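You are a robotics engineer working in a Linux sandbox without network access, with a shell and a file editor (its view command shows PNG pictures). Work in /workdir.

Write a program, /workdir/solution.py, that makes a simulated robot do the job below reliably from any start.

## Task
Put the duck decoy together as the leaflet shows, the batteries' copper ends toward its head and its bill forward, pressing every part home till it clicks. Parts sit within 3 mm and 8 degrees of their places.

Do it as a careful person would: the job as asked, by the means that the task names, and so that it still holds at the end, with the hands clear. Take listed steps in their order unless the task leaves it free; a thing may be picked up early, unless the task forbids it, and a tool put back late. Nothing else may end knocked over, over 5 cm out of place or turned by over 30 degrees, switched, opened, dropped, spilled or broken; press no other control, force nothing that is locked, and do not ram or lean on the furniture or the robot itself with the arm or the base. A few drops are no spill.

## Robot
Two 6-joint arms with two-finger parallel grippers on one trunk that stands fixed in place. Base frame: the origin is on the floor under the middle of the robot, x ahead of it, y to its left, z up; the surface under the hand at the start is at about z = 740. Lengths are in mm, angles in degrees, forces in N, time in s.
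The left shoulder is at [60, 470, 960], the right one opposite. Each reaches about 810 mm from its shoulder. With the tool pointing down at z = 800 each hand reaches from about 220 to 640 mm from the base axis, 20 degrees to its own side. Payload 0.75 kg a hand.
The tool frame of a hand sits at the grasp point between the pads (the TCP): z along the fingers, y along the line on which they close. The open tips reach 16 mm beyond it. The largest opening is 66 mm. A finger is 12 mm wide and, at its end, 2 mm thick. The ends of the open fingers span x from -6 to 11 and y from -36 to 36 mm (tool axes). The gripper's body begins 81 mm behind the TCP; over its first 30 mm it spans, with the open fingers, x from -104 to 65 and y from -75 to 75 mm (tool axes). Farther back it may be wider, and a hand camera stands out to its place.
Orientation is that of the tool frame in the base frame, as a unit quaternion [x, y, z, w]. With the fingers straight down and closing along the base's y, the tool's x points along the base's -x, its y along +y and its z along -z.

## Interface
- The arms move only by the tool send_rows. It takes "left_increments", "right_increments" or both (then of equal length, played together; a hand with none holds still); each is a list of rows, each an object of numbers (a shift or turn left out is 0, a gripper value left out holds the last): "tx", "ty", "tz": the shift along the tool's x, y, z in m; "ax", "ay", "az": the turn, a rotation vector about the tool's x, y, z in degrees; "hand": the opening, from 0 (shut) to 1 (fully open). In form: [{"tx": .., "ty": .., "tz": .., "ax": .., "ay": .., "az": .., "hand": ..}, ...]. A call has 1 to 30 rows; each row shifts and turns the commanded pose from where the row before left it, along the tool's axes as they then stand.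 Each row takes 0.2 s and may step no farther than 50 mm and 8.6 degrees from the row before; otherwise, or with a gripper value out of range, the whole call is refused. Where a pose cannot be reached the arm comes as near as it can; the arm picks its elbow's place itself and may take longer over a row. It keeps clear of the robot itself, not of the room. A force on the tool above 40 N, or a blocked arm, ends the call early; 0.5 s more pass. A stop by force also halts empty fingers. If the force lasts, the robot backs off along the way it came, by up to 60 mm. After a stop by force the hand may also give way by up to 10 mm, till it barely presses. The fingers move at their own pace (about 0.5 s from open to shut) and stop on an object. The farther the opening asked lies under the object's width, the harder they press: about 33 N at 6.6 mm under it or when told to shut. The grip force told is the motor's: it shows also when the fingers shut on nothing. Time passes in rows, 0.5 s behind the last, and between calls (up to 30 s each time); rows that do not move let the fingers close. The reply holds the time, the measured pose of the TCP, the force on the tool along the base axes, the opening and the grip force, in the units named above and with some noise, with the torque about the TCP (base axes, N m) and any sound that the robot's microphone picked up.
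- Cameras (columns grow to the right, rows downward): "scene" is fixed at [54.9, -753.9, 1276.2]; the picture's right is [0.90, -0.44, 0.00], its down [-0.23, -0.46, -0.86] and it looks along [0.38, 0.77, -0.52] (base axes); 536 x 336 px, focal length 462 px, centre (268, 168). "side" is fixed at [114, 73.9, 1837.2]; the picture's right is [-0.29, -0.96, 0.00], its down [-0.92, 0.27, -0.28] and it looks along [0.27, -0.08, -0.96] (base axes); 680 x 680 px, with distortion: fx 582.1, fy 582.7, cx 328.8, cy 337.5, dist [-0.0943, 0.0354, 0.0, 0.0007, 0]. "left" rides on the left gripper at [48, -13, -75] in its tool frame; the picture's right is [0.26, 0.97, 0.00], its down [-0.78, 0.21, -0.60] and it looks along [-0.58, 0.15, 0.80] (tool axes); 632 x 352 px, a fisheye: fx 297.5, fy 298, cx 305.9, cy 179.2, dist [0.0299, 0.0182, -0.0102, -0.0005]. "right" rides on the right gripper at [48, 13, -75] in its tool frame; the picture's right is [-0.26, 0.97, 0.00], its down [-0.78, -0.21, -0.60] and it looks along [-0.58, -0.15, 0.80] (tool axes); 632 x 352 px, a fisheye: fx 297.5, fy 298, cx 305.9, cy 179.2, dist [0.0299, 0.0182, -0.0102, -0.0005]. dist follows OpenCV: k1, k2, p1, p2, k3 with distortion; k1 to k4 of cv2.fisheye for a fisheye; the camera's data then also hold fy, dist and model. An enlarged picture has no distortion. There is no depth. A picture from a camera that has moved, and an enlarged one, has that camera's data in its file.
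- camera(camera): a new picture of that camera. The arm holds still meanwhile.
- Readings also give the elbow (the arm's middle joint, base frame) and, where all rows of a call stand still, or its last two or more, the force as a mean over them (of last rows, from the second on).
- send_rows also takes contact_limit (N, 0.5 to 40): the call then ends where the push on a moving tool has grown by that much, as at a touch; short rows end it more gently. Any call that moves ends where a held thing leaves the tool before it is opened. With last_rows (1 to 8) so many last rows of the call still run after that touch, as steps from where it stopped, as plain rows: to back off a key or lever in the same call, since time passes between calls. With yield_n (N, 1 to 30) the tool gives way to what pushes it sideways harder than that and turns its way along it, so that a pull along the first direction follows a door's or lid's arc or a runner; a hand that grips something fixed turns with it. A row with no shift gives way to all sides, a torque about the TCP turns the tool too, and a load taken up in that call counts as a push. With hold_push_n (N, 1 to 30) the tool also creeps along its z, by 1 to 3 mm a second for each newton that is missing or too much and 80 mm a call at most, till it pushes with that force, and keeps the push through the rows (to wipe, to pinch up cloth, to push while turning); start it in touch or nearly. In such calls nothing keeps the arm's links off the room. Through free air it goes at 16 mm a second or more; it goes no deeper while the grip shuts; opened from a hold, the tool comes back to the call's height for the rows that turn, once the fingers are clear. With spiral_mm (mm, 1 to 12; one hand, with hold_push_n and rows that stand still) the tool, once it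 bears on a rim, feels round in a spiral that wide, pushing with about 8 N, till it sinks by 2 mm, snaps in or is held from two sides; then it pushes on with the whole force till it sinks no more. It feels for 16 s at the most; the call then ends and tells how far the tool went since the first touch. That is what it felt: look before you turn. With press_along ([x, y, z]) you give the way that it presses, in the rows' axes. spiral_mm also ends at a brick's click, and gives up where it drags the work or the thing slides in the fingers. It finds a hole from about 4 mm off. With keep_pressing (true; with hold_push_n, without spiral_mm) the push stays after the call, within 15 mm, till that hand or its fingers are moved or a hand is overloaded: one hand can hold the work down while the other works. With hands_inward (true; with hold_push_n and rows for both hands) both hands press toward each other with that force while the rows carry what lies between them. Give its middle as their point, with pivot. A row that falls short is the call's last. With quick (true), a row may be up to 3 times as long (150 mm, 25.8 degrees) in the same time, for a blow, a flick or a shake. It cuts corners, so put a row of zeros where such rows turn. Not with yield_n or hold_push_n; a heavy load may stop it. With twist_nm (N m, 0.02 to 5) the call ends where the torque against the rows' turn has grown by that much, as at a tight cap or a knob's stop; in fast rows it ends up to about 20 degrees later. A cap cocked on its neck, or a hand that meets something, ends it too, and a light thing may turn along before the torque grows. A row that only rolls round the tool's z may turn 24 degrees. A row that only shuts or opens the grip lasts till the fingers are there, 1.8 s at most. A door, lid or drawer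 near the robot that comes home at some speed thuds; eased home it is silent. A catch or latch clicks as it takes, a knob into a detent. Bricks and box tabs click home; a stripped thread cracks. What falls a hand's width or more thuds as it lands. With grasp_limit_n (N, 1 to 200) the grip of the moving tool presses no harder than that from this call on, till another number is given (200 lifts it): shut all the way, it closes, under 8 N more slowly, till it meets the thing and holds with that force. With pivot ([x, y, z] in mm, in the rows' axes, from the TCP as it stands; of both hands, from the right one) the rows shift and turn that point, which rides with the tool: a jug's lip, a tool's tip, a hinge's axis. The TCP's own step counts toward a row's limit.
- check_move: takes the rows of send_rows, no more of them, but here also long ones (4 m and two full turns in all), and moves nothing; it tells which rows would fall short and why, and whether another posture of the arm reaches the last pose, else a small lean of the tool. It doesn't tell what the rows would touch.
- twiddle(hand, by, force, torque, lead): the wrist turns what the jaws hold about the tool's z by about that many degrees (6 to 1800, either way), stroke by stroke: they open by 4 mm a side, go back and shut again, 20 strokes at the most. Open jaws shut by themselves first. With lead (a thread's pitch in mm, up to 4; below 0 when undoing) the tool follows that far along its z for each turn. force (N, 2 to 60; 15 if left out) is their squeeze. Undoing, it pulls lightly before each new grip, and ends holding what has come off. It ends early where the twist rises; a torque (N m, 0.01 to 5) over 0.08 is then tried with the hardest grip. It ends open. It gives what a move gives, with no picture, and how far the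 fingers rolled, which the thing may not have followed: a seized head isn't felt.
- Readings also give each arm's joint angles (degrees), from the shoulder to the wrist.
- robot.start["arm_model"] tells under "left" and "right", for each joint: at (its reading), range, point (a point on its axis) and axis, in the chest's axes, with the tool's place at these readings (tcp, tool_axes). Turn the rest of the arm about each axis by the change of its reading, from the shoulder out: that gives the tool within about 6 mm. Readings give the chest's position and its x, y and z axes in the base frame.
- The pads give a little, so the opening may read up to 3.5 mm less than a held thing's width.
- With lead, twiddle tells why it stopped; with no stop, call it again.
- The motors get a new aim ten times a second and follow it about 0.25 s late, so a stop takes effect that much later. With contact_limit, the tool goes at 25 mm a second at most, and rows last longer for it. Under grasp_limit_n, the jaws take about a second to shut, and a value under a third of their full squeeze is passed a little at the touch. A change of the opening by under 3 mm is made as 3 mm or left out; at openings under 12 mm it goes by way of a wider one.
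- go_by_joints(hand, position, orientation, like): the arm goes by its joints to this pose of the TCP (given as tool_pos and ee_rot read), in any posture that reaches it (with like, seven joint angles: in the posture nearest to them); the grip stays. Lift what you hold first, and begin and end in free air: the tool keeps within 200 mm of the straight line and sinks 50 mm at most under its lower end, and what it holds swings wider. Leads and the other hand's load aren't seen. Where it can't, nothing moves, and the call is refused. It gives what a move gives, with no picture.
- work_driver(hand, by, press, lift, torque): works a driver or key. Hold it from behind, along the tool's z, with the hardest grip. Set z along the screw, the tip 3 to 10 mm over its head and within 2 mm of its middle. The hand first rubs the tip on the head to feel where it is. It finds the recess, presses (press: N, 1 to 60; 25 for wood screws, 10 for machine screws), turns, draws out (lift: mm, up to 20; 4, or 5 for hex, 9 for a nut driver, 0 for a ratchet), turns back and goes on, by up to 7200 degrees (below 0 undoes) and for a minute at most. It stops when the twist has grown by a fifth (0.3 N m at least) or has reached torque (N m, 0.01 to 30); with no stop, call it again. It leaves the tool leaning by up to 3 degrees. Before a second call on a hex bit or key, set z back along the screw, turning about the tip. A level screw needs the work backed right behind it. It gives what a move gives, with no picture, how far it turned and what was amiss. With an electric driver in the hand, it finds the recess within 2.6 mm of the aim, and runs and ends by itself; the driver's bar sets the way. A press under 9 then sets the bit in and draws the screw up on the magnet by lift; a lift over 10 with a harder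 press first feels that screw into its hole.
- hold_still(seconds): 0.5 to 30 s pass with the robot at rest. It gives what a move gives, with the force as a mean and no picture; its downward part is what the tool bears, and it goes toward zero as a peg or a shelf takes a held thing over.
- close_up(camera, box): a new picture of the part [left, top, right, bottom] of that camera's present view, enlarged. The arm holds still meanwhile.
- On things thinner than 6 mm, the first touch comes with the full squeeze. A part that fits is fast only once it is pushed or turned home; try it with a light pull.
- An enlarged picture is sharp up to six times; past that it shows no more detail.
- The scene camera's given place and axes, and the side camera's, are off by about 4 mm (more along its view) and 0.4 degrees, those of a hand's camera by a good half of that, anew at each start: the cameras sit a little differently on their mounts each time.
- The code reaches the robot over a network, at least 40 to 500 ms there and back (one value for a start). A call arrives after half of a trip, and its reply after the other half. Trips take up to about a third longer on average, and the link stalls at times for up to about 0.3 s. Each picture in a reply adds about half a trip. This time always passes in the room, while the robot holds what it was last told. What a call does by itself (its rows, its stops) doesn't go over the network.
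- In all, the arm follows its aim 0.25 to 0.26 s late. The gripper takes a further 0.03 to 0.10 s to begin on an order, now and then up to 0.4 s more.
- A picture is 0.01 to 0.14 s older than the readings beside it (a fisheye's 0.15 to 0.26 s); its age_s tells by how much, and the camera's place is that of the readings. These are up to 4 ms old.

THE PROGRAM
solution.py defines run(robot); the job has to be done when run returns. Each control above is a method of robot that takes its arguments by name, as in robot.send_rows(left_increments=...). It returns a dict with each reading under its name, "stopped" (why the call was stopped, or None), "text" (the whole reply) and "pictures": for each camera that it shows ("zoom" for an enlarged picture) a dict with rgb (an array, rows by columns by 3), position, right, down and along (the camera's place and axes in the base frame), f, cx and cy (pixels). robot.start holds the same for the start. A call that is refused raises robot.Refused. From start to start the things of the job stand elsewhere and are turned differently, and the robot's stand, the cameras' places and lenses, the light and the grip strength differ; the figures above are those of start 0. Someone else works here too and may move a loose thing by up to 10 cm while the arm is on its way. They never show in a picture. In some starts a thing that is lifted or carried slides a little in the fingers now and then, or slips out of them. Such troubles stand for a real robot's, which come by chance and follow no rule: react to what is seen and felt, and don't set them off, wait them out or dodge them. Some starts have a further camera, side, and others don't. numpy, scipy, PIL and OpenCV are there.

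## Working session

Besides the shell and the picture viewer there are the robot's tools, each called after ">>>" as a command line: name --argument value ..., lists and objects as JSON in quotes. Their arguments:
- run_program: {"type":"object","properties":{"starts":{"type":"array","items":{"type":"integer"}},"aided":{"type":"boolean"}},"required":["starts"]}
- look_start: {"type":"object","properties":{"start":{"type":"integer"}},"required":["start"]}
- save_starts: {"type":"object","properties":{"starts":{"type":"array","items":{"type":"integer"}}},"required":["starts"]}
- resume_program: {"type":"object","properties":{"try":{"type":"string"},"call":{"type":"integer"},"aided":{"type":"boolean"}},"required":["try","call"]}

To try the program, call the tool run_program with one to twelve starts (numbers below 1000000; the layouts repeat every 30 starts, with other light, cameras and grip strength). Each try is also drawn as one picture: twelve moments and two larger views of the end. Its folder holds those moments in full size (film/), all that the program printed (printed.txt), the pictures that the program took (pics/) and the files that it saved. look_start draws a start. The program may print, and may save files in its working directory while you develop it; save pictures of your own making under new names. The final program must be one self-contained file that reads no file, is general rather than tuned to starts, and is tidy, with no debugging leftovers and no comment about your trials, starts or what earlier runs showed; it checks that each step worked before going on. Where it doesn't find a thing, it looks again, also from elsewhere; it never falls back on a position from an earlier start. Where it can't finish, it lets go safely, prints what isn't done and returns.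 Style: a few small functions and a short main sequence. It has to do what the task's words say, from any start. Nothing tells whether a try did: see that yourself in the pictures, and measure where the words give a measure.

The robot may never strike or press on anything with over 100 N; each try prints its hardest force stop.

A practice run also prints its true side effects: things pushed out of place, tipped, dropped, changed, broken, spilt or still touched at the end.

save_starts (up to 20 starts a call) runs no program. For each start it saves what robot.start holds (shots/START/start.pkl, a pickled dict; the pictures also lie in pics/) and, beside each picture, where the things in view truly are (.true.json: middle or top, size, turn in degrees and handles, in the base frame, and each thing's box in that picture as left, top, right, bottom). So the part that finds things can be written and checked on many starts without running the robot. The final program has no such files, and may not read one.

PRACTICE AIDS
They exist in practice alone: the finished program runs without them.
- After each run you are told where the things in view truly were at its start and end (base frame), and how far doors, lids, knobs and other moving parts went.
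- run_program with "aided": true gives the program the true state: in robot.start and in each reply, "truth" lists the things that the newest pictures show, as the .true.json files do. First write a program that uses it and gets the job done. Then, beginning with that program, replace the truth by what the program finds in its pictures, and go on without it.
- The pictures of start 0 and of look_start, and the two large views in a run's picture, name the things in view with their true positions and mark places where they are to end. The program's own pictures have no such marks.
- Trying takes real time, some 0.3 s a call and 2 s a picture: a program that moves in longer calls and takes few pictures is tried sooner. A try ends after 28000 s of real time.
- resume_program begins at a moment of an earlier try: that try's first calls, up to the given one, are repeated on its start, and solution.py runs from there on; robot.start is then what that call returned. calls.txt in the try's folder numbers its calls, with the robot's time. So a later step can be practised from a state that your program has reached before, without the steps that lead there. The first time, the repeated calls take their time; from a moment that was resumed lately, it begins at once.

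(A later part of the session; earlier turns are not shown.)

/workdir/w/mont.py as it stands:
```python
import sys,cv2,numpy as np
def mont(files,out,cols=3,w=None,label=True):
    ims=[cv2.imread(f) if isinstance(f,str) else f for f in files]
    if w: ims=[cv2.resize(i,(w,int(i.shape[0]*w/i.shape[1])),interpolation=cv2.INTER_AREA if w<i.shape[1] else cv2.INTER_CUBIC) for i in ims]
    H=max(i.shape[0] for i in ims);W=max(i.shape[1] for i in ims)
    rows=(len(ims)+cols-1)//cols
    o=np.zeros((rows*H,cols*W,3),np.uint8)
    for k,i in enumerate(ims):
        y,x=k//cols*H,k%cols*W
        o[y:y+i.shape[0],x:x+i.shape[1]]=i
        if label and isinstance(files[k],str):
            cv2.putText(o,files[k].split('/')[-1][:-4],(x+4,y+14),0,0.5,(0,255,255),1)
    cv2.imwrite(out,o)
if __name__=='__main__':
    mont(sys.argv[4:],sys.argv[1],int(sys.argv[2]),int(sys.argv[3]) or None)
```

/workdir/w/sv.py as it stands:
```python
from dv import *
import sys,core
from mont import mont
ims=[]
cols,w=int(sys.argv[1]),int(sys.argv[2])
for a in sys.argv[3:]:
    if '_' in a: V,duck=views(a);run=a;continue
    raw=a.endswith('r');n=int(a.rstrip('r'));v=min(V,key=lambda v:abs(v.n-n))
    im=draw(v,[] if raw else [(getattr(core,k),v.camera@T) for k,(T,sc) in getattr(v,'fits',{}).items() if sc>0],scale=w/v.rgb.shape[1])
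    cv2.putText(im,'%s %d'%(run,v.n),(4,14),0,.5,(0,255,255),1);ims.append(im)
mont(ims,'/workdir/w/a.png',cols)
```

>>> run_program --starts '[0,2,14,22]'

```text
start 0: the program ran to its end; ended at 730 s after 287 calls; force stops 1, the hardest at 46 N; side effects: decoy head is still touched; picture: runs/025_start0/film.png
truly, at the start (base frame, mm): decoy battery middle [491.0, -312.0, 753.0], turned -63.0 degrees; decoy battery middle [526.0, -184.0, 753.0], turned 171.0 degrees; remote receiver middle [406.0, 260.0, 747.0], turned 93.0 degrees; battery hatch middle [474.0, 384.0, 752.0], turned 102.0 degrees; duck head middle [422.0, -176.0, 759.0], turned 92.0 degrees; decoy wing middle [316.0, 240.0, 759.0], turned 0.0 degrees; decoy wing middle [316.0, -250.0, 759.0], turned -180.0 degrees
truly, at the end (base frame, mm): decoy battery middle [463.0, -5.0, 849.0], turned 0.0 degrees; decoy battery middle [411.0, -5.0, 849.0], turned 0.0 degrees; remote receiver middle [366.0, -5.0, 844.0], turned 0.0 degrees; battery hatch middle [423.0, -5.0, 873.0], turned 1.0 degrees; duck head middle [317.0, -90.0, 802.0], turned 103.0 degrees; decoy wing middle [316.0, 240.0, 759.0], turned 0.0 degrees; decoy wing middle [316.0, -250.0, 759.0], turned -180.0 degrees; duck decoy leaflet middle [697.0, -87.0, 873.0], turned -83.0 degrees; scrap tray middle [423.0, 633.0, 755.0], turned -90.0 degrees
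['head', 'wing', 'wing']

start 2: the program ran to its end; ended at 811 s after 276 calls; force stops 0; side effects: none; picture: runs/025_start2/film.png
truly, at the start (base frame, mm): decoy battery middle [396.0, -138.0, 753.0], turned 115.0 degrees; decoy battery middle [279.0, 31.0, 753.0], turned -111.0 degrees; remote receiver middle [398.0, 250.0, 747.0], turned 11.0 degrees; battery hatch middle [643.0, 450.0, 752.0], turned 13.0 degrees; duck head middle [566.0, -150.0, 765.0], turned -95.0 degrees; decoy wing middle [316.0, 340.0, 759.0], turned 0.0 degrees; decoy wing middle [316.0, -150.0, 759.0], turned 180.0 degrees
truly, at the end (base frame, mm): decoy battery middle [463.0, 95.0, 849.0], turned 0.0 degrees; decoy battery middle [411.0, 95.0, 849.0], turned 0.0 degrees; remote receiver middle [366.0, 95.0, 844.0], turned 1.0 degrees; battery hatch middle [554.0, 335.0, 754.0], turned -20.0 degrees; duck head middle [566.0, -150.0, 765.0], turned -95.0 degrees; decoy wing middle [316.0, 340.0, 759.0], turned 0.0 degrees; decoy wing middle [316.0, -150.0, 759.0], turned 180.0 degrees; brown fuse middle [323.0, -515.0, 762.0], turned 0.0 degrees; yellow fuse middle [363.0, -515.0, 762.0], turned 0.0 degrees; green fuse middle [403.0, -515.0, 762.0], turned 0.0 degrees; orange fuse middle [443.0, -515.0, 762.0], turned 0.0 degrees; red fuse middle [483.0, -515.0, 762.0], turned 0.0 degrees; white fuse middle [523.0, -515.0, 762.0], turned 0.0 degrees; fuse block lid middle [550.0, -720.0, 767.0], turned -90.0 degrees; blue fuse middle [563.0, -515.0, 762.0], turned 0.0 degrees
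['hatch', 'head', 'wing', 'wing']

start 14: the program ran to its end; ended at 925 s after 330 calls; force stops 0; side effects: none; picture: runs/025_start14/film.png
truly, at the start (base frame, mm): decoy battery middle [529.0, -147.0, 756.0], turned -167.0 degrees; decoy battery middle [464.0, -83.0, 753.0], turned -101.0 degrees; remote receiver middle [567.0, 422.0, 747.0], turned 78.0 degrees; battery hatch middle [496.0, 254.0, 752.0], turned -137.0 degrees; duck head middle [451.0, -200.0, 759.0], turned -58.0 degrees; decoy wing middle [316.0, 340.0, 759.0], turned 0.0 degrees; decoy wing middle [316.0, -150.0, 759.0], turned 180.0 degrees; duck decoy leaflet middle [707.0, 153.0, 873.0], turned -88.0 degrees
truly, at the end (base frame, mm): decoy battery middle [411.0, 95.0, 849.0], turned 0.0 degrees; decoy battery middle [463.0, 95.0, 849.0], turned 0.0 degrees; remote receiver middle [366.0, 95.0, 844.0], turned 180.0 degrees; battery hatch middle [423.0, 95.0, 873.0], turned 180.0 degrees; duck head middle [556.0, 93.0, 891.0], turned -4.0 degrees; decoy wing middle [460.0, 277.0, 824.0], turned 0.0 degrees; decoy wing middle [462.0, -91.0, 815.0], turned -178.0 degrees; brown fuse middle [323.0, -515.0, 762.0], turned 0.0 degrees; yellow fuse middle [363.0, -515.0, 762.0], turned 0.0 degrees; green fuse middle [403.0, -515.0, 762.0], turned 0.0 degrees; orange fuse middle [443.0, -515.0, 762.0], turned 0.0 degrees; red fuse middle [483.0, -515.0, 762.0], turned 0.0 degrees; white fuse middle [523.0, -515.0, 762.0], turned 0.0 degrees; fuse block lid middle [550.0, -720.0, 767.0], turned -90.0 degrees
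['wing']

start 22: the program ran to its end; ended at 787 s after 307 calls; force stops 2, the hardest at 45 N; side effects: decoy head is still touched; picture: runs/025_start22/film.png
truly, at the start (base frame, mm): decoy battery middle [670.0, -449.0, 753.0], turned -77.0 degrees; decoy battery middle [455.0, -165.0, 753.0], turned 174.0 degrees; remote receiver middle [584.0, 237.0, 747.0], turned -170.0 degrees; battery hatch middle [510.0, 80.0, 752.0], turned 153.0 degrees; duck head middle [500.0, -405.0, 759.0], turned -179.0 degrees; decoy wing middle [366.0, 190.0, 759.0], turned 0.0 degrees; decoy wing middle [366.0, -300.0, 759.0], turned -180.0 degrees; duck decoy leaflet middle [750.0, 4.0, 873.0], turned -86.0 degrees
truly, at the end (base frame, mm): decoy battery middle [461.0, -55.0, 849.0], turned 0.0 degrees; decoy battery middle [513.0, -55.0, 849.0], turned 0.0 degrees; remote receiver middle [416.0, -55.0, 845.0], turned 0.0 degrees; battery hatch middle [473.0, -55.0, 873.0], turned -180.0 degrees; duck head middle [605.0, -54.0, 893.0], turned -3.0 degrees; decoy wing middle [366.0, 190.0, 759.0], turned 0.0 degrees; decoy wing middle [366.0, -300.0, 759.0], turned -180.0 degrees; duck decoy leaflet middle [750.0, 4.0, 873.0], turned -86.0 degrees; brown fuse middle [373.0, -665.0, 762.0], turned 0.0 degrees; yellow fuse middle [413.0, -665.0, 762.0], turned 0.0 degrees; green fuse middle [453.0, -665.0, 762.0], turned 0.0 degrees; orange fuse middle [493.0, -665.0, 762.0], turned 0.0 degrees; red fuse middle [533.0, -665.0, 762.0], turned 0.0 degrees; white fuse middle [573.0, -665.0, 762.0], turned 0.0 degrees
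['head', 'wing', 'wing']
```

```bash
cd /workdir/runs; sed -n '/STATE s2/,$p' 025_start14/dev.txt | grep -v settle | cut -c1-190
```

```text
151 STATE s2 call 151 time 406.6 real 294
151 receiver 30 [('left', 26, [27.0, 240.0, -114.0, 0.0, 0.0, 107.0]), ('left', 26, [-57.0, -0.0, -22.0, 0.0, 0.0, 180.0])] from left [ 0.1  0.5 -0.9]
155   look receiver [-0.1 -0.1  0.8  0.   1.3  0.2] 0.82 200
158   at grasp [-0.3 -0.4  0.4  0.1  0.2 -0.2]
159   width 24.7 26 [-0.3  0.   0.1  0.2  0.1 -0.1]
161   in hand [ 0.2 -1.6  1.2 -0.3  0.4  0.5] 0.94 71 slid [ 0.3 -1.6  1.2 -1.   1.   0. ] 0.99 70
163   in hand [ 0.1 -0.1  0.1 -0.1 -0.   0.1] 0.83 82 slid [-0.1 -0.1  0.2  0.1 -1.4  0.6] 0.94 82
165   above [ 0.1 -1.4  0.  -0.1 -0.  -0.4] F [ 0.8 -1.   0.2]
166   in 0 [-0.  -0.4  1.9  0.3 -0.6 -0.5] F [-3.4 -1.9  7.3] 24.7 0
168 receiver 16 [('left', 26, [-57.0, -0.0, -22.0, 0.0, 0.0, 180.0])] from left [ 0.  0. -1.]
171   look receiver [ 1.9 -1.1 -0.8  0.2  0.5  0.6] 0.94 196
173   at grasp [-0.9  0.  -0.2  0.   0.1  0.1]
174   width 24.7 26 [-1.  -0.1 -0.7 -0.1  0.1  0.1]
176   in hand [-0.  -2.   0.   0.2 -0.5  0. ] 0.99 83 slid [ 0.1 -2.1 -0.2  0.5 -0.5  0.3] 1.00 83
178   in hand [ 0.1 -0.  -0.1  0.   0.1 -0. ] 0.99 83 slid [ 0.4 -0.1 -0.5  0.2  0.6 -0.3] 1.00 85
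178   duck [-0.5 -0.3  0.4  0.  -0.2  0. ] 0.95 173
180   above [ 0.2  0.3 -0.9  0.1 -0.1 -0. ] F [-2.3  2.3 -0.9]
181   in 8 [ 0.6  0.1  0.7  0.1 -0.1 -0. ] F [0.  0.2 1.1] 24.7 0
182   in 4 [ 0.1  0.3  1.2 -0.   0.  -0. ] F [ 1.4 -0.5  2.3] 24.7 0
183   in 0 [-0.   0.2  1.1 -0.1 -0.1  0.1] F [ 1.  -0.9  2.9] 24.7 0
184   felt 12 [ 0.9 -0.7  1.  -0.   0.  -0.5] F [-6.8  5.2 10.3] 24.7 0
185       ** snap stopped in row 3 (left hand): it sank and bears again, or is held from [[-0.3, 0.5, -1.2]]
185   felt 20 [ 0.8 -0.3 -0.3 -0.8 -0.7  0. ] F [-3.4  1.8  5.8] 25.0 1
189   look receiver [-0.4 -0.2  1.1 -0.3 -0.2 -0.6] 0.90 164
189 STATE s3 call 189 time 510.8 real 371
189 hatch 12 [('left', 47, [0.0, 0.0, 0.0, 0.0, 0.0, 0.0])] from left [ 0.2 -0.2 -1. ]
193   look hatch [ 0.2 -0.  -0.5  0.3  0.3 -0. ] 0.96 672
195   at grasp [ 1.2 -0.6  0.7  0.  -0.2  0. ]
196   width 46.8 47 [ 2.1 -1.5  0.9 -0.1 -0.3 -0.2]
198   in hand [ 0.6 -0.5 -0.2 -0.1 -0.8  0.1] 0.96 579 slid [ 0.6 -0.5 -0.2 -0.1 -0.8  0.1] 0.96 579
200   in hand [-0.5  0.   2.2 -0.3 -0.5 -0.7] 0.43 580 slid [ 1.4  0.1  4.  -0.3  0.4  0.1] 0.92 598
200   duck [-0.3  0.3  0.4 -0.2 -0.2 -0. ] 0.80 186
204   above [-0.2 -0.   0.1  0.2  0.  -0.2] F [-0.8  0.7 -1. ]
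205   in 4 [-0.7 -0.1  0.2 -0.3 -0.2 -0.3] F [ 0.1 -0.1  0.9] 46.8 0
206   in 2 [-1.2  0.5  0.7  0.2  0.3  0.2] F [-2.2  1.6 -1.1] 46.8 0
207   in 0 [-0.2 -0.   1.1 -0.1  0.   0.2] F [-2.1  0.4  6.3] 46.8 0
208   felt 12 [-1.6  0.3  0.3 -0.3 -0.8 -1. ] F [-3.2  7.8  7.7] 46.8 0
209   felt 20 [-1.5  0.6 -1.5 -0.7 -1.1 -2.1] F [ 6.6 -2.3 14.9] 47.0 0
210       ** snap stopped in row 3 (left hand): it sank and bears again, or is held from [[0.2, -0.2, -2.4]]
210   felt 30 [-1.6  0.5 -3.7 -2.9 -2.7 -2.6] F [ 0.4  0.3 -6.6] 47.5 1
214   look hatch [0.6 0.5 4.1 2.8 2.7 2.5] 0.96 724
214 STATE s4 call 214 time 600.1 real 445
214 head 32 [('right', 17, [-13.0, -125.0, -108.0, 84.0, -29.0, -30.0]), ('left', 35, [107.0, 0.0, 2.0, 0.0, 0.0, 0.0])] from right [-0.2  0.2 -1. ]
219   look head [-1.2  0.3  0.6 -0.2  2.4  0.1] 0.74 171
224   at grasp [ 0.1  0.3 -0.5  0.3  0.1 -0.2]
225   width 13.2 17 [-1.3  0.3 -1.8  0.1  0.2 -0.3]
227   in hand [ 1.1 -0.2 -0.4 -0.3  0.3  1.7] 1.00 37 slid [ 1.4 -0.1 -1.2  0.2  0.8  1.6] 0.97 36
229   in hand [-0.  -0.  -0.1 -0.1 -0.1  0.1] 0.97 37 slid [ 0.3  0.  -0.7 -0.2  0.   0.2] 1.00 37
230   above [-0.4 -0.2 -1.1  0.2  0.3  0.1] F [0.8 1.  0.1]
231   in 0 [1.7 1.3 0.5 0.3 0.  0.1] F [-5.  -3.5  0.8] 13.2 0
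233 head 19 [('left', 35, [107.0, 0.0, 2.0, 0.0, 0.0, 0.0])] from left [ 0.4  0.  -0.9]
238   look head [ 1.2 -0.9 -1.6 -0.3 -0.4 -0.1] 0.88 265
240   at grasp [-0.4 -1.3  1.5 -0.5 -0.3 -0.1]
241   width 35.5 35 [ 0.2 -1.4  1.  -0.5 -0.3 -0.1]
243   in hand [-1.4  1.1 -0.6 -2.7  0.9  3.4] 0.79 153 slid [-1.4  1.1 -0.5 -2.9  0.9  3.2] 0.80 153
245   in hand [-0.   0.   0.  -0.  -0.   0.1] 0.59 153 slid [-0.3  0.2  0.4 -0.9 -0.2 -0.1] 0.65 150
245   duck [ 0.1 -0.1  0.6  0.  -0.2 -0. ] 0.69 101
246   above [-0.9  0.3  0.2  0.1 -0.  -0.2] F [ 0.7 -0.2  1.1]
247   in 13 [-0.8  0.5  0.1  0.1  0.2 -0.2] F [-1.7  1.5  1. ] 35.5 0
248   in 5 [ 0.1 -0.2  5.4 -0.4 -0.1  0.1] F [-5.6  5.3  5.2] 35.5 0
249       ** None stopped in row 3 (left hand): it sank and bears again, or is held from [[0.0, -0.7, -6.1]]
249   felt 12 [-0.1 -0.6  4.6 -2.  -1.7 -0.4] F [-4.6  4.6  3.1] 35.3 0
250   felt 20 [-0.3  1.1  1.5 -4.  -3.5 -2.3] F [ 12.4 -11.3   6.9] 34.8 0
251       ** snap stopped in row 3 (left hand): it sank and bears again, or is held from [[0.6, -0.7, -1.9]]
251   felt 30 [ 0.5  0.3 -0.6 -3.7 -2.6 -1.5] F [-6.4  5.3  4.6] 34.8 1
255   look head [-0.1 -0.7  0.7  2.7  4.5 -2.6] 0.73 249
255 STATE s5 call 255 time 726.9 real 539
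255 wing 13 [('left', 15, [37.0, 72.0, -42.0, 0.0, 0.0, 0.0])] from left [-0.   0.1 -1. ]
260   look wing [ 1.1  1.6  4.1 -2.4 -0.8  0.5] 0.99 187
263   at grasp [ 0.  -1.2 -1.2 -0.3 -0.1  0.1]
264   width 14.6 15 [-0.3 -0.9 -1.5 -0.3 -0.   0.1]
266   in hand [-0.9 -0.8 -1.4 -0.2  0.3 -0.2] 0.83 59 slid [-0.8 -0.9 -1.6  0.2  0.3 -0.3] 0.83 60
268   in hand [-0. -0. -0.  0.  0.  0.] 0.83 59 slid [ 0.1 -0.1 -0.3  0.   0.2 -0. ] 0.83 59
268   duck [ 0.1  0.2  0.1  0.  -0.   0.1] 0.79 87
272   above [-0.5  0.  -0.3  0.2  0.1 -0. ] F [ 2.3 -1.2 -1.3]
273   in 14 [ 0.7  2.4 -1.3  0.2 -0.1  0.1] F [-4.5  4.8  1.3] 14.6 0
274   in 6 [ 0.9  9.7 -2.7  1.   0.4  0.4] F [-6.4 11.6  2.3] 14.6 0
275       ** None stopped in row 3 (left hand): it sank and bears again, or is held from [[-0.4, -7.7, 1.1]]
275   felt 12 [ 0.7  7.8 -1.8  2.   0.7  0.9] F [-0.3 -1.3  4.3] 14.6 0
276       ** snap stopped in row 3 (left hand): it sank and bears again, or is held from [[-0.1, -7.3, 1.4]]
276   felt 20 [ 0.6 -0.4 -0.2  4.2  0.9  1.4] F [ 0.3 -1.1  5.4] 14.6 1
280   look wing [-1.2  0.4  0.1 -4.  -1.2 -1.7] 0.99 146
280 STATE s6 call 280 time 786.4 real 585
280 wing 41 [('right', 15, [37.0, -75.0, -42.0, 90.0, 0.0, -156.0]), ('right', 15, [37.0, -75.0, -42.0, 156.0, 0.0, -90.0]), ('right', 15, [37.0, -72.0, -42.0, 180.0, 0.0, 0.0])] from right 
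285   look wing [ 1.3 -1.9  3.8  1.2 -0.7 -0.6] 0.95 173
291   at grasp [-1.5  0.2  0.6  0.2  0.4  0.5]
292   width 14.9 15 [-0.4  1.7  0.9  0.5 -0.1  0.7]
294   in hand [ 1.1 -1.2 -0.2  1.7  0.2 -0.5] 0.98 52 slid [ 1.1 -1.2 -0.1  1.1  0.  -0.6] 1.00 52
297   in hand [-0.1  0.1  0.  -0.   0.1  0. ] 0.96 52 slid [-0.2  0.2  0.1  0.   0.2  0.2] 0.94 51
297   duck [-0.   0.2  0.3 -0.  -0.  -0. ] 0.95 74
302   above [-0.1  2.2  1.3  0.9 -0.1  0.2] F [ 0.4 -0.7 -1.2]
303   in 14 [ 0.   0.7  0.3  0.5  0.  -0.2] F [-1.7 -2.9  1.4] 14.9 0
304   in 6 [ 0.4  1.5 -0.3  0.5  0.3 -0.1] F [-1.3 -4.   1.7] 14.9 0
305   in 0 [ 0.7 -0.1 -0.2  0.2 -0.1 -0.4] F [-1.4 -3.3  1.5] 14.9 0
307 wing 27 [('right', 15, [37.0, -75.0, -42.0, 156.0, 0.0, -90.0]), ('right', 15, [37.0, -72.0, -42.0, 180.0, 0.0, 0.0])] from right [ 0.   0.3 -1. ]
311   look wing [ 12.8  -0.6  -1.2   1.1 -10.2   2.9] 0.41 145
313   survey [  40.1 -114. ] right
315   survey [  96.1 -153.9] right
318   survey [55.9 94. ] left
320   survey [ 43.7 314. ] left
323   survey [ -15.7 -326. ] right
326   survey [100.   58.1] left
328   survey [ 87.8 210.1] left
330   survey [ 16. -34.] left
330   blob wing [ 212.2 -177.8 -112. ] 0.83 141
330 no hand can take the wing to its seat
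330 no hand can take the wing to its seat
330 no hand can take the wing to its seat
330 no hand can take the wing to its seat
330 no hand can take the wing to its seat
330 no hand can take the wing to its seat
330 Traceback (most recent call last):
  File "solution.py", line 1211, in run
    save_state(b, 's%d' % k); install(b, p)
                              ~~~~~~~^^^^^^
  File "solution.py", line 1140, in install
    raise Trouble(f"the {part.name} is not fitted")
<run_path>.Trouble: the wing is not fitted

330 calls 330 real 685 s robot 924.6
```

```bash
cd /workdir/runs; sed -n '/STATE s0/,/STATE s2/p' 025_start0/dev.txt | grep -E 'settle|at grasp|above| in [0-9]|felt|\*\*' | cut -c1-130
```

```text
 67      settle [-0.3  1.2 -0.5] [[-0.12, 0.0, -0.23], [0.0, 0.07, 0.0]]
 68   at grasp [ 0.1 -0.2  0.1  0.  -0.1  0. ]
 74      settle [-1.2 -1.3  4.9] [[-0.07, 0.35, -0.23], [0.0, 0.07, -0.08]]
 75      settle [-1.4  0.7 -2.4] [[-0.07, 0.35, -0.35], [-0.04, -0.01, -0.08]]
 76      settle [0.4 1.4 2.9] [[-0.1, 0.61, -0.52], [-0.04, -0.01, -0.08]]
 77      settle [1.  1.6 1.7] [[-0.1, 0.61, -0.52], [-0.04, 0.08, -0.08]]
 78      settle [-1.5 -2.1 -5.6] [[-0.1, 0.61, -0.52], [-0.04, -0.13, -0.08]]
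 78   above [-1.5 -2.1 -5.6 -0.8  0.6 -0. ] F [-4.5 -5.8 -0.1]
 79   in 21 [-1.  -1.1 -6.3 -0.4  0.2  0.2] F [ 4.4  6.5 -0.2] 24.9 0
 80   in 8 [-1.3 -0.9 -3.4 -0.3  0.2  0.4] F [-0.6  0.8  0.5] 24.9 0
 81   in 0 [-1.9 -0.2 -0.1 -0.1 -0.   0.3] F [-1.   0.4  8.6] 24.9 0
 82       ** snap stopped in row 3 (right hand): it sank and bears again, or is held fro [[2.8, 0.1, 0.3]]
 82   felt 12 [ 0.6 -0.1  0.3  0.1 -0.5  0.3] F [-2.1 -3.3 -4.3] 24.9 1
 91      settle [-1.2 -2.1 -2.6] [[-0.05, 0.74, -0.52], [-0.04, -0.13, -0.43]]
 92      settle [ 0.   0.3 -0.2] [[-0.05, 0.74, -0.77], [-0.07, -0.01, -0.43]]
 93   at grasp [-0.1 -0.5  2.2  0.1 -0.1 -0.1]
100      settle [-1.  -0.5 -1. ] [[-0.03, 0.74, -0.77], [-0.07, -0.09, -0.36]]
101      settle [ 0.9 -0.4 -0.6] [[-0.03, 0.6, -0.77], [-0.07, -0.09, -0.19]]
102      settle [ 0.1 -0.1 -0.3] [[-0.03, 0.52, -0.77], [-0.09, -0.09, -0.07]]
102   above [ 0.1 -0.1 -0.3 -0.2 -0.   0. ] F [ 1.9  2.  -1.2]
103   in 21 [-0.  -0.7 -3.  -0.5  0.1  0.1] F [-0.7 -1.4 -1.2] 25.1 0
104   in 8 [-0.  -0.5 -1.1 -0.4  0.2  0.2] F [ 0.1 -0.8  0.5] 25.1 0
105   in 0 [ 0.2 -0.3  0.2 -0.1 -0.1 -0.1] F [0.2 1.2 5. ] 25.1 0
106       ** snap stopped in row 3 (right hand): it sank and bears again, or is held fro [[0.1, 0.1, 0.0]]
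106   felt 12 [ 0.2 -0.2  0.2  0.2 -0.6 -0. ] F [-1.8 -1.9 -1.7] 25.1 1
```

```bash
cd /workdir/w; export OMP_NUM_THREADS=1 OPENBLAS_NUM_THREADS=1; python3 sv.py 4 350 025_start14 219 227 238 243 245 255 260 268 280 297 311 313
```

```text
(no output)
```

View /workdir/w/a.png

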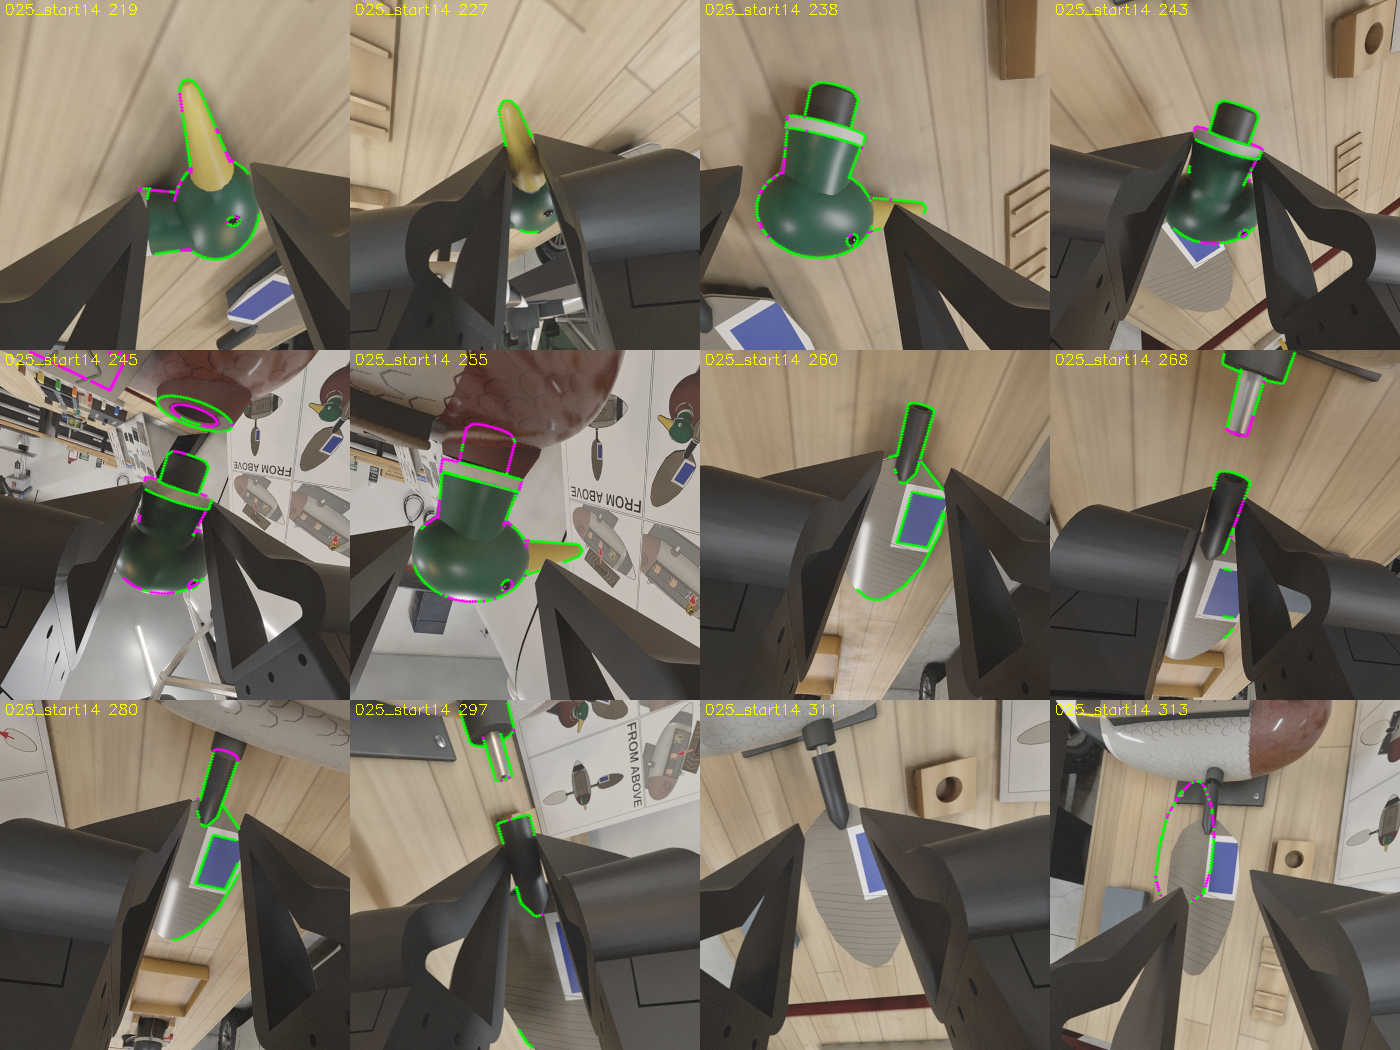

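```bash
cd /workdir/runs; F='grep -v -E settle|^$|File|~~~|Traceback|raise|save_state'; sed -n '/STATE s2/,$p' 025_start0/dev.txt | $F | cut -c1-170 | awk '/STATE s4/{f=1} f||/felt|\*\*|look hatch/' | head -60; echo; sed -n '/STATE s3/,$p' 025_start2/dev.txt | $F | cut -c1-170 | head -40
```

```text
148       ** None stopped in row 3 (left hand): it sank and bears again, or is held from [[0.6, 0.4, -6.8]]
148   felt 12 [ 0.6 -0.1 -0.2 -0.9 -0.4 -0.2] F [ 1.5 -2.6  7.2] 24.9 0
149       ** snap stopped in row 3 (left hand): it sank and bears again, or is held from [[-0.3, 0.3, -1.5]]
149   felt 20 [ 0.4  0.1 -1.6 -1.8 -2.1  0. ] F [ 1.4 -3.8  7.8] 25.1 1
157   look hatch [ 1.1 -1.9  0.9  0.2  0.2  0.3] 0.94 552
177   felt 12 [ 1.2 -1.  -2.3  1.8 -0.3  2. ] F [-2.8 -5.4  8.4] 46.9 0
178   felt 20 [ 1.5 -1.6 -2.6  4.7  0.4  3.1] F [ 7.  -0.4 10.3] 46.9 0
179       ** snap stopped in row 3 (left hand): it sank and bears again, or is held from [[-0.6, 2.0, -1.0]]
179   felt 30 [ 0.7 -0.1 -3.5  1.1 -0.5  7.3] F [-0.3  3.   7.1] 47.5 1
183   look hatch [-1.7 -0.9  3.6 -0.7  0.3 -6.7] 0.91 652
183 STATE s4 call 183 time 477.1 real 372
183 head 46 [('right', 35, [107.0, -0.0, 2.0, 0.0, 0.0, 150.0]), ('left', 41, [107.0, -0.0, 2.0, 0.0, 0.0, 90.0]), ('right', 41, [107.0, -0.0, 2.0, 0.0, 0.0, 0.0])] from 
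189   look head [ 0.1 -0.4  1.9  0.3 -0.1  0. ] 0.66 313
195   at grasp [ 1.2  0.   0.7  0.2 -0.1 -0.3]
196   width 34.5 35 [ 0.7  0.   0.1  0.3  0.  -0.3]
198   in hand [ 1.2 -0.3 -0.9  1.1 -0.3  2.1] 0.76 292 slid [ 1.2 -0.3 -0.9  1.  -0.3  2.1] 0.76 292
201   in hand [ 0.2  0.1 -0.2 -0.3 -0.2 -0. ] 0.70 292 slid [ 0.2  0.1 -0.4 -0.6 -0.3 -0.1] 0.71 293
201   duck [ 0.3 -0.2  0.  -0.   0.   0.1] 0.69 77
206   above [ 0.3 -0.2 -0.9 -0.1  0.  -0. ] F [ 1.5  0.8 -2. ]
207   in 13 [ 0.6 -0.   0.5 -0.   0.3 -0.2] F [-0.6  0.   0.5] 34.5 0
208   in 5 [ 0.7 -0.   6.1  0.4  0.2 -0.1] F [-3.2 -5.3  4.3] 34.5 0
209       ** None stopped in row 3 (right hand): it sank and bears again, or is held fro [[0.0, -0.1, -5.1]]
209   felt 5 [ 0.5 -0.4  6.7  1.3  0.4 -0.5] F [ 2.   1.9 -0.6] 34.4 0
210       ** None stopped in row 3 (right hand): it sank and bears again, or is held fro [[0.5, -0.1, -0.9]]
210   felt 5 [ 1.1 -0.6  5.5  1.9  2.   1.1] F [ 2.3  2.7 -2.7] 34.4 0
212 head 28 [('left', 41, [107.0, -0.0, 2.0, 0.0, 0.0, 90.0]), ('right', 41, [107.0, -0.0, 2.0, 0.0, 0.0, 0.0])] from left [ 0.6 -0.3 -0.7]
218   look head [-0.  -2.7  2.4 -3.1  0.8 -0.4] 0.62 214
224   at grasp [-2.6 -1.7 -3.  -0.2  0.6  0.5]
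225   width 38.9 41 [-2.4 -1.6 -2.8 -0.5  0.8  0.4]
227   in hand [3.5 0.3 3.3 2.7 2.9 0.9] 0.60 184 slid [ 4.1  3.6  3.1 -1.2  3.8 -1.8] 0.64 176
230   in hand [-0.1 -0.1  0.1 -0.   0.2 -0.2] 0.54 179 slid [ 0.5 -0.3 -0.1  0.1  1.3 -0.4] 0.64 182
230   duck [ 0.5 -0.1  0.1 -0.1 -0.  -0.1] 0.58 86
235   above [-0.3 -0.3 -2.4  0.2  0.2 -0.1] F [-2.9  1.3 -0.6]
236   in 13 [-0.5 -0.1  4.1 -0.1  0.2  0.4] F [ 0.6 -0.1 -2.6] 38.5 0
237       ** None stopped in row 3 (left hand): it sank and bears again, or is held from [[1.0, -3.8, -5.3]]
237   felt 5 [ 1.  -4.6  7.3 -2.3 -1.2  0.8] F [0.3 1.6 1.5] 38.2 0
238   felt 5 [ 3.4  1.9  5.  -4.1 -1.8 -1.8] F [-0.1 -1.7 11.4] 37.9 0
238 the head caught on its way in
239 head 35 [('left', 39, [107.0, -0.0, 2.0, 0.0, 0.0, 165.0]), ('left', 41, [107.0, -0.0, 2.0, 0.0, 0.0, 90.0]), ('right', 41, [107.0, -0.0, 2.0, 0.0, 0.0, 0.0])] from l
240   in hand [ 3.4  0.6  2.5 -1.3  6.1 -0.4] 0.62 175 slid [ 3.3 -0.5  2.6  0.   6.   0.3] 0.62 177
242       ** None stopped in row 13 (left hand): the arm was blocked; the commanded pose []
242 the left arm was stopped: stopped in row 13 (left hand): the arm was blocked; the commanded pose is now the measured one
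242 head 35 [('left', 45, [107.0, -0.0, 2.0, 0.0, 0.0, 120.0]), ('left', 41, [107.0, -0.0, 2.0, 0.0, 0.0, 90.0]), ('right', 41, [107.0, -0.0, 2.0, 0.0, 0.0, 0.0])] from l
243   in hand [ 1.3 -0.1  1.2 -0.3 -4.7  0.5] 0.18 196 slid [ 33.7 -12.5  -2.1   5.3  36.    2.1] 0.26 182
245       ** None stopped in row 14 (left hand): the arm was blocked; the commanded pose []
245 the left arm was stopped: stopped in row 14 (left hand): the arm was blocked; the commanded pose is now the measured one
245 head 35 [('left', 21, [107.0, -0.0, 2.0, 0.0, 0.0, 120.0]), ('left', 41, [107.0, -0.0, 2.0, 0.0, 0.0, 90.0]), ('right', 41, [107.0, -0.0, 2.0, 0.0, 0.0, 0.0])] from l
246   in hand [ 0.9 -0.2  1.  -1.8 -2.7  0.4] 0.24 105 slid [12.1 -0.4  7.3  2.2 -2.6  2.3] 0.35 150
249   in hand [-0.  0. -0.  0. -0. -0.] 0.05 98 slid [19.2 -4.1  3.3  3.4 13.7  1.4] 0.27 124
249   duck [ 1.2 -0.3 -0.3 -0.1 -0.  -0.1] 0.66 65
254   above [  1.1  14.3 -24.5   4.    0.7  -1.5] F [-14.6  30.4 -18.5]
255       ** None stopped in row 11 (left hand): the force on the tool passed its limit  []
255 the left arm was stopped: stopped in row 11 (left hand): the force on the tool passed its limit at 46 N (the readings are from after the stop); the commanded pose is 
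256 head 35 [('left', 18, [107.0, -0.0, 2.0, 0.0, 0.0, 120.0]), ('left', 41, [107.0, -0.0, 2.0, 0.0, 0.0, 90.0]), ('right', 41, [107.0, -0.0, 2.0, 0.0, 0.0, 0.0])] from l
257   in hand [-0.3 -0.1 -0.1 -0.3  0.6 -0.9] 0.06 99 slid [11.6 -4.6  1.2  1.9  7.9  1.9] 0.20 114
260   in hand [-0. -0.  0. -0.  0. -0.] 0.02 96 slid [11.6 -3.1  6.2  2.9 12.8  1.3] 0.23 102
260   duck [ 0.6 -0.  -0.1  0.  -0.   0.1] 0.92 13
265   above [-12.6 -14.5   1.7  -0.6   0.1  -1.1] F [ 2.9 -1.7 -1.3]
266   in 13 [ 2.6 -3.3  1.9 -1.  -0.8  0.4] F [-2.8  3.6  0.4] 17.2 0
267   in 5 [-1.  -0.8 -0.7 -0.3  0.4  0. ] F [-2.5  1.6  2.1] 17.2 0

185 STATE s3 call 185 time 492.7 real 390
185 hatch 12 [('left', 12, [0.0, 0.0, 0.0, 0.0, 0.0, 180.0])] from left [ 0.5  0.1 -0.9]
189   look hatch [-0.7  1.4 -0.5  0.3 -0.   0.1] 0.97 622
191   at grasp [ 0.1  0.1  1.1  0.1 -0.4  0.1]
192   width 10.9 12 [ 1.4  0.1  1.1  0.2 -0.4  0. ]
194   in hand [-0.9  0.2  0.6  0.3 -0.3 -0.2] 0.95 433 slid [-0.9  0.2  0.6  0.3 -0.2 -0.2] 0.95 433
195       ** None stopped in row 13 (left hand): the held thing left the tool; the comma []
195 the left arm was stopped: stopped in row 13 (left hand): the held thing left the tool; the commanded pose is now the measured one
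200   survey [24.9 97.8] left
202   survey [ 27.2 -90.3] left
204   survey [112.5  53. ] left
206   survey [ 31.4 -62.3] left
209   survey [  12.9 -342.1] right
212   survey [-49.  322.5] left
215   survey [-52.3 -29.5] right
218   survey [-86.4 178.8] left
220   survey [84.6 61.2] left
222   survey [139.5 376.7] left
226   survey [ -98.  -221.1] right
229   survey [ 145.8 -243.3] right
232   survey [-102.   218.9] left
235   survey [-101.8 -197.1] right
238   survey [60.3 33.4] left
242   survey [ 149.9 -227.4] right
246   survey [-105.3  295. ] left
248   survey [188.3  32.3] left
250   survey [-102.5  162.9] left
253   survey [-105.7 -185. ] right
255   survey [ 154.  -219.4] right
258   survey [217.8 196. ] left
260   survey [-105.3  295. ] left
260   survey [-27.9   6.3] None
263   survey [ 320.3 -401. ] right
266   survey [339.2 346.9] left
268   survey [ 91.9 429.2] left
270   survey [207.5 -51.9] left
273   survey [-105.8 -193. ] right
276   survey [-102.5  166.9] left
    put(bench, part, steps[0][0], steps[0][2], len(steps) == 1)
    bench.travel(arm, arm.joints(tool(place.clear) if place.mouth else tool(0) @ shift(z=-BACK)))
```

```bash
cd /workdir/runs; F='grep -v -E settle|^$|File|~~~|Traceback|raise|save_state'; sed -n '/STATE s4/,$p' 025_start22/dev.txt | $F | cut -c1-170 | head -60
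```

```text
254 STATE s4 call 254 time 647.0 real 514
254 head 39 [('right', 35, [-98.0, 97.0, -108.0, 77.0, -48.0, -51.0]), ('left', 35, [107.0, 0.0, 2.0, 0.0, 0.0, 0.0])] from right [-0.3 -0.4 -0.9]
259   look head [-0.3 -0.8  1.1  1.4 -0.6 -0.1] 0.70 308
263   at grasp [-1.  -0.9 -1.8  0.  -0.   0.2]
264   width 35.3 35 [-1.3 -1.2 -2.1  0.1  0.   0.1]
266   in hand [ 1.  -0.5 -0.6  1.3  0.3  3. ] 0.52 294 slid [ 1.  -0.5 -0.6  1.2  0.2  2.9] 0.53 294
269   in hand [ 0.3  0.1  0.2  0.  -0.3  0.5] 0.40 280 slid [ 1.1 -0.5 -0.5  1.1  0.3  3. ] 0.66 293
270   above [ 0.8 -0.4 -0.   0.1  0.2 -0. ] F [-2.  -4.5  0.8]
271   in 0 [ 1.5  0.3  1.4  0.2  0.1 -0.1] F [-3.1 -4.1  2.9] 35.1 0
273 head 16 [('left', 35, [107.0, 0.0, 2.0, 0.0, 0.0, 0.0])] from left [ 0.4 -0.2 -0.9]
278   look head [ 0.3 -0.8 -1.5 -0.1 -0.1 -0.1] 0.86 288
282   at grasp [ 2.6 -2.5  1.5 -0.6 -0.1  0.1]
283   width 35.1 35 [ 3.6 -3.9  1.6 -0.8  0.   0.1]
285   in hand [ 0.5  3.   0.3 -2.8  0.3  3.3] 0.47 164 slid [ 0.3  5.7  0.6 -0.5  0.7  2.6] 0.86 166
288   in hand [-0.  -0.1 -0.1 -0.  -0.   0.1] 0.59 165 slid [-0.  -0.1 -0.1  0.4 -0.1  0.3] 0.59 164
288   duck [-0.1 -0.5  0.8 -0.  -0.1 -0.1] 0.68 114
293   above [ 1.2  0.6  1.9 -0.1 -0.4 -0. ] F [ 2.7 -2.5 -1. ]
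294   in 13 [-0.4  0.5 -0.7  0.5 -0.3 -0.4] F [ 0.6 -0.4  2.1] 34.9 0
295   in 5 [ 0.8  0.2  5.2  0.  -0.5  0. ] F [-3.3  4.8  2.4] 34.9 0
296       ** None stopped in row 3 (left hand): it sank and bears again, or is held from [[0.2, -0.9, -5.7]]
296   felt 12 [ 0.9 -0.7  4.  -2.1 -2.   0.3] F [-0.9  1.7 -0.1] 34.7 0
297       ** None stopped in row 3 (left hand): it sank and bears again, or is held from [[0.0, 2.7, -4.7]]
297   felt 20 [ 1.2  2.  -0.8 -7.5 -2.5 -0.4] F [-4.5  4.8 -2.9] 34.7 0
298       ** None stopped in row 3 (left hand): the force on the tool passed its limit a [[-0.6, 1.4, 0.2]]
298   felt 30 [  0.2   3.6  -0.5 -10.2  -3.8  -2.3] F [  9.2 -11.4  -3.4] 34.7 0
299     press 5 moved [ 0.1 -0.1 -0.1] F [  8.3 -10.    1.8] 34.7 0
300     press 10 moved [ 0.1 -0.1 -0.1] F [ 5.2 -7.5  5.8] 34.7 0
301     press 15 moved [ 0.2 -0.1 -0.2] F [  9.6 -10.    9.8] 34.7 0
302     press 20 moved [ 0.2 -0.1 -0.2] F [ 12.3 -11.6  13.5] 34.7 0
303     press 25 moved [ 0.1 -0.1 -0.1] F [ 15.2 -15.   16.8] 34.6 0
304     press 30 moved [ 0.2  0.  -0.2] F [ 16.  -15.6  21. ] 34.6 0
305     press 35 moved [ 0.1  0.  -0.1] F [ 16.3 -16.7  22.9] 34.6 0
306 the head did not click
307       ** None stopped in row 7 (left hand): the force on the tool passed its limit a []
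    put(bench, part, steps[0][0], steps[0][2], len(steps) == 1)
<run_path>.Trouble: the head did not click
During handling of the above exception, another exception occurred:
    recover(bench, part)
    lift(arm)
    arm.straight(shift(*place.out * place.clear) @ arm.tool if place.clear else arm.tool @ shift(z=-BACK))
    self.move(path, step, learn)
    self.send(rows + [{}])
<run_path>.Trouble: the left arm was stopped: stopped in row 7 (left hand): the force on the tool passed its limit at 40 N (the readings are from after the stop); the com
307 calls 307 real 623 s robot 787.1
```

```bash
cd /workdir/w; export OMP_NUM_THREADS=1 OPENBLAS_NUM_THREADS=1; python3 sv.py 3 500 025_start0 189 198 218 025_start22 266 288 025_start2 222
```

```text
(no output)
```

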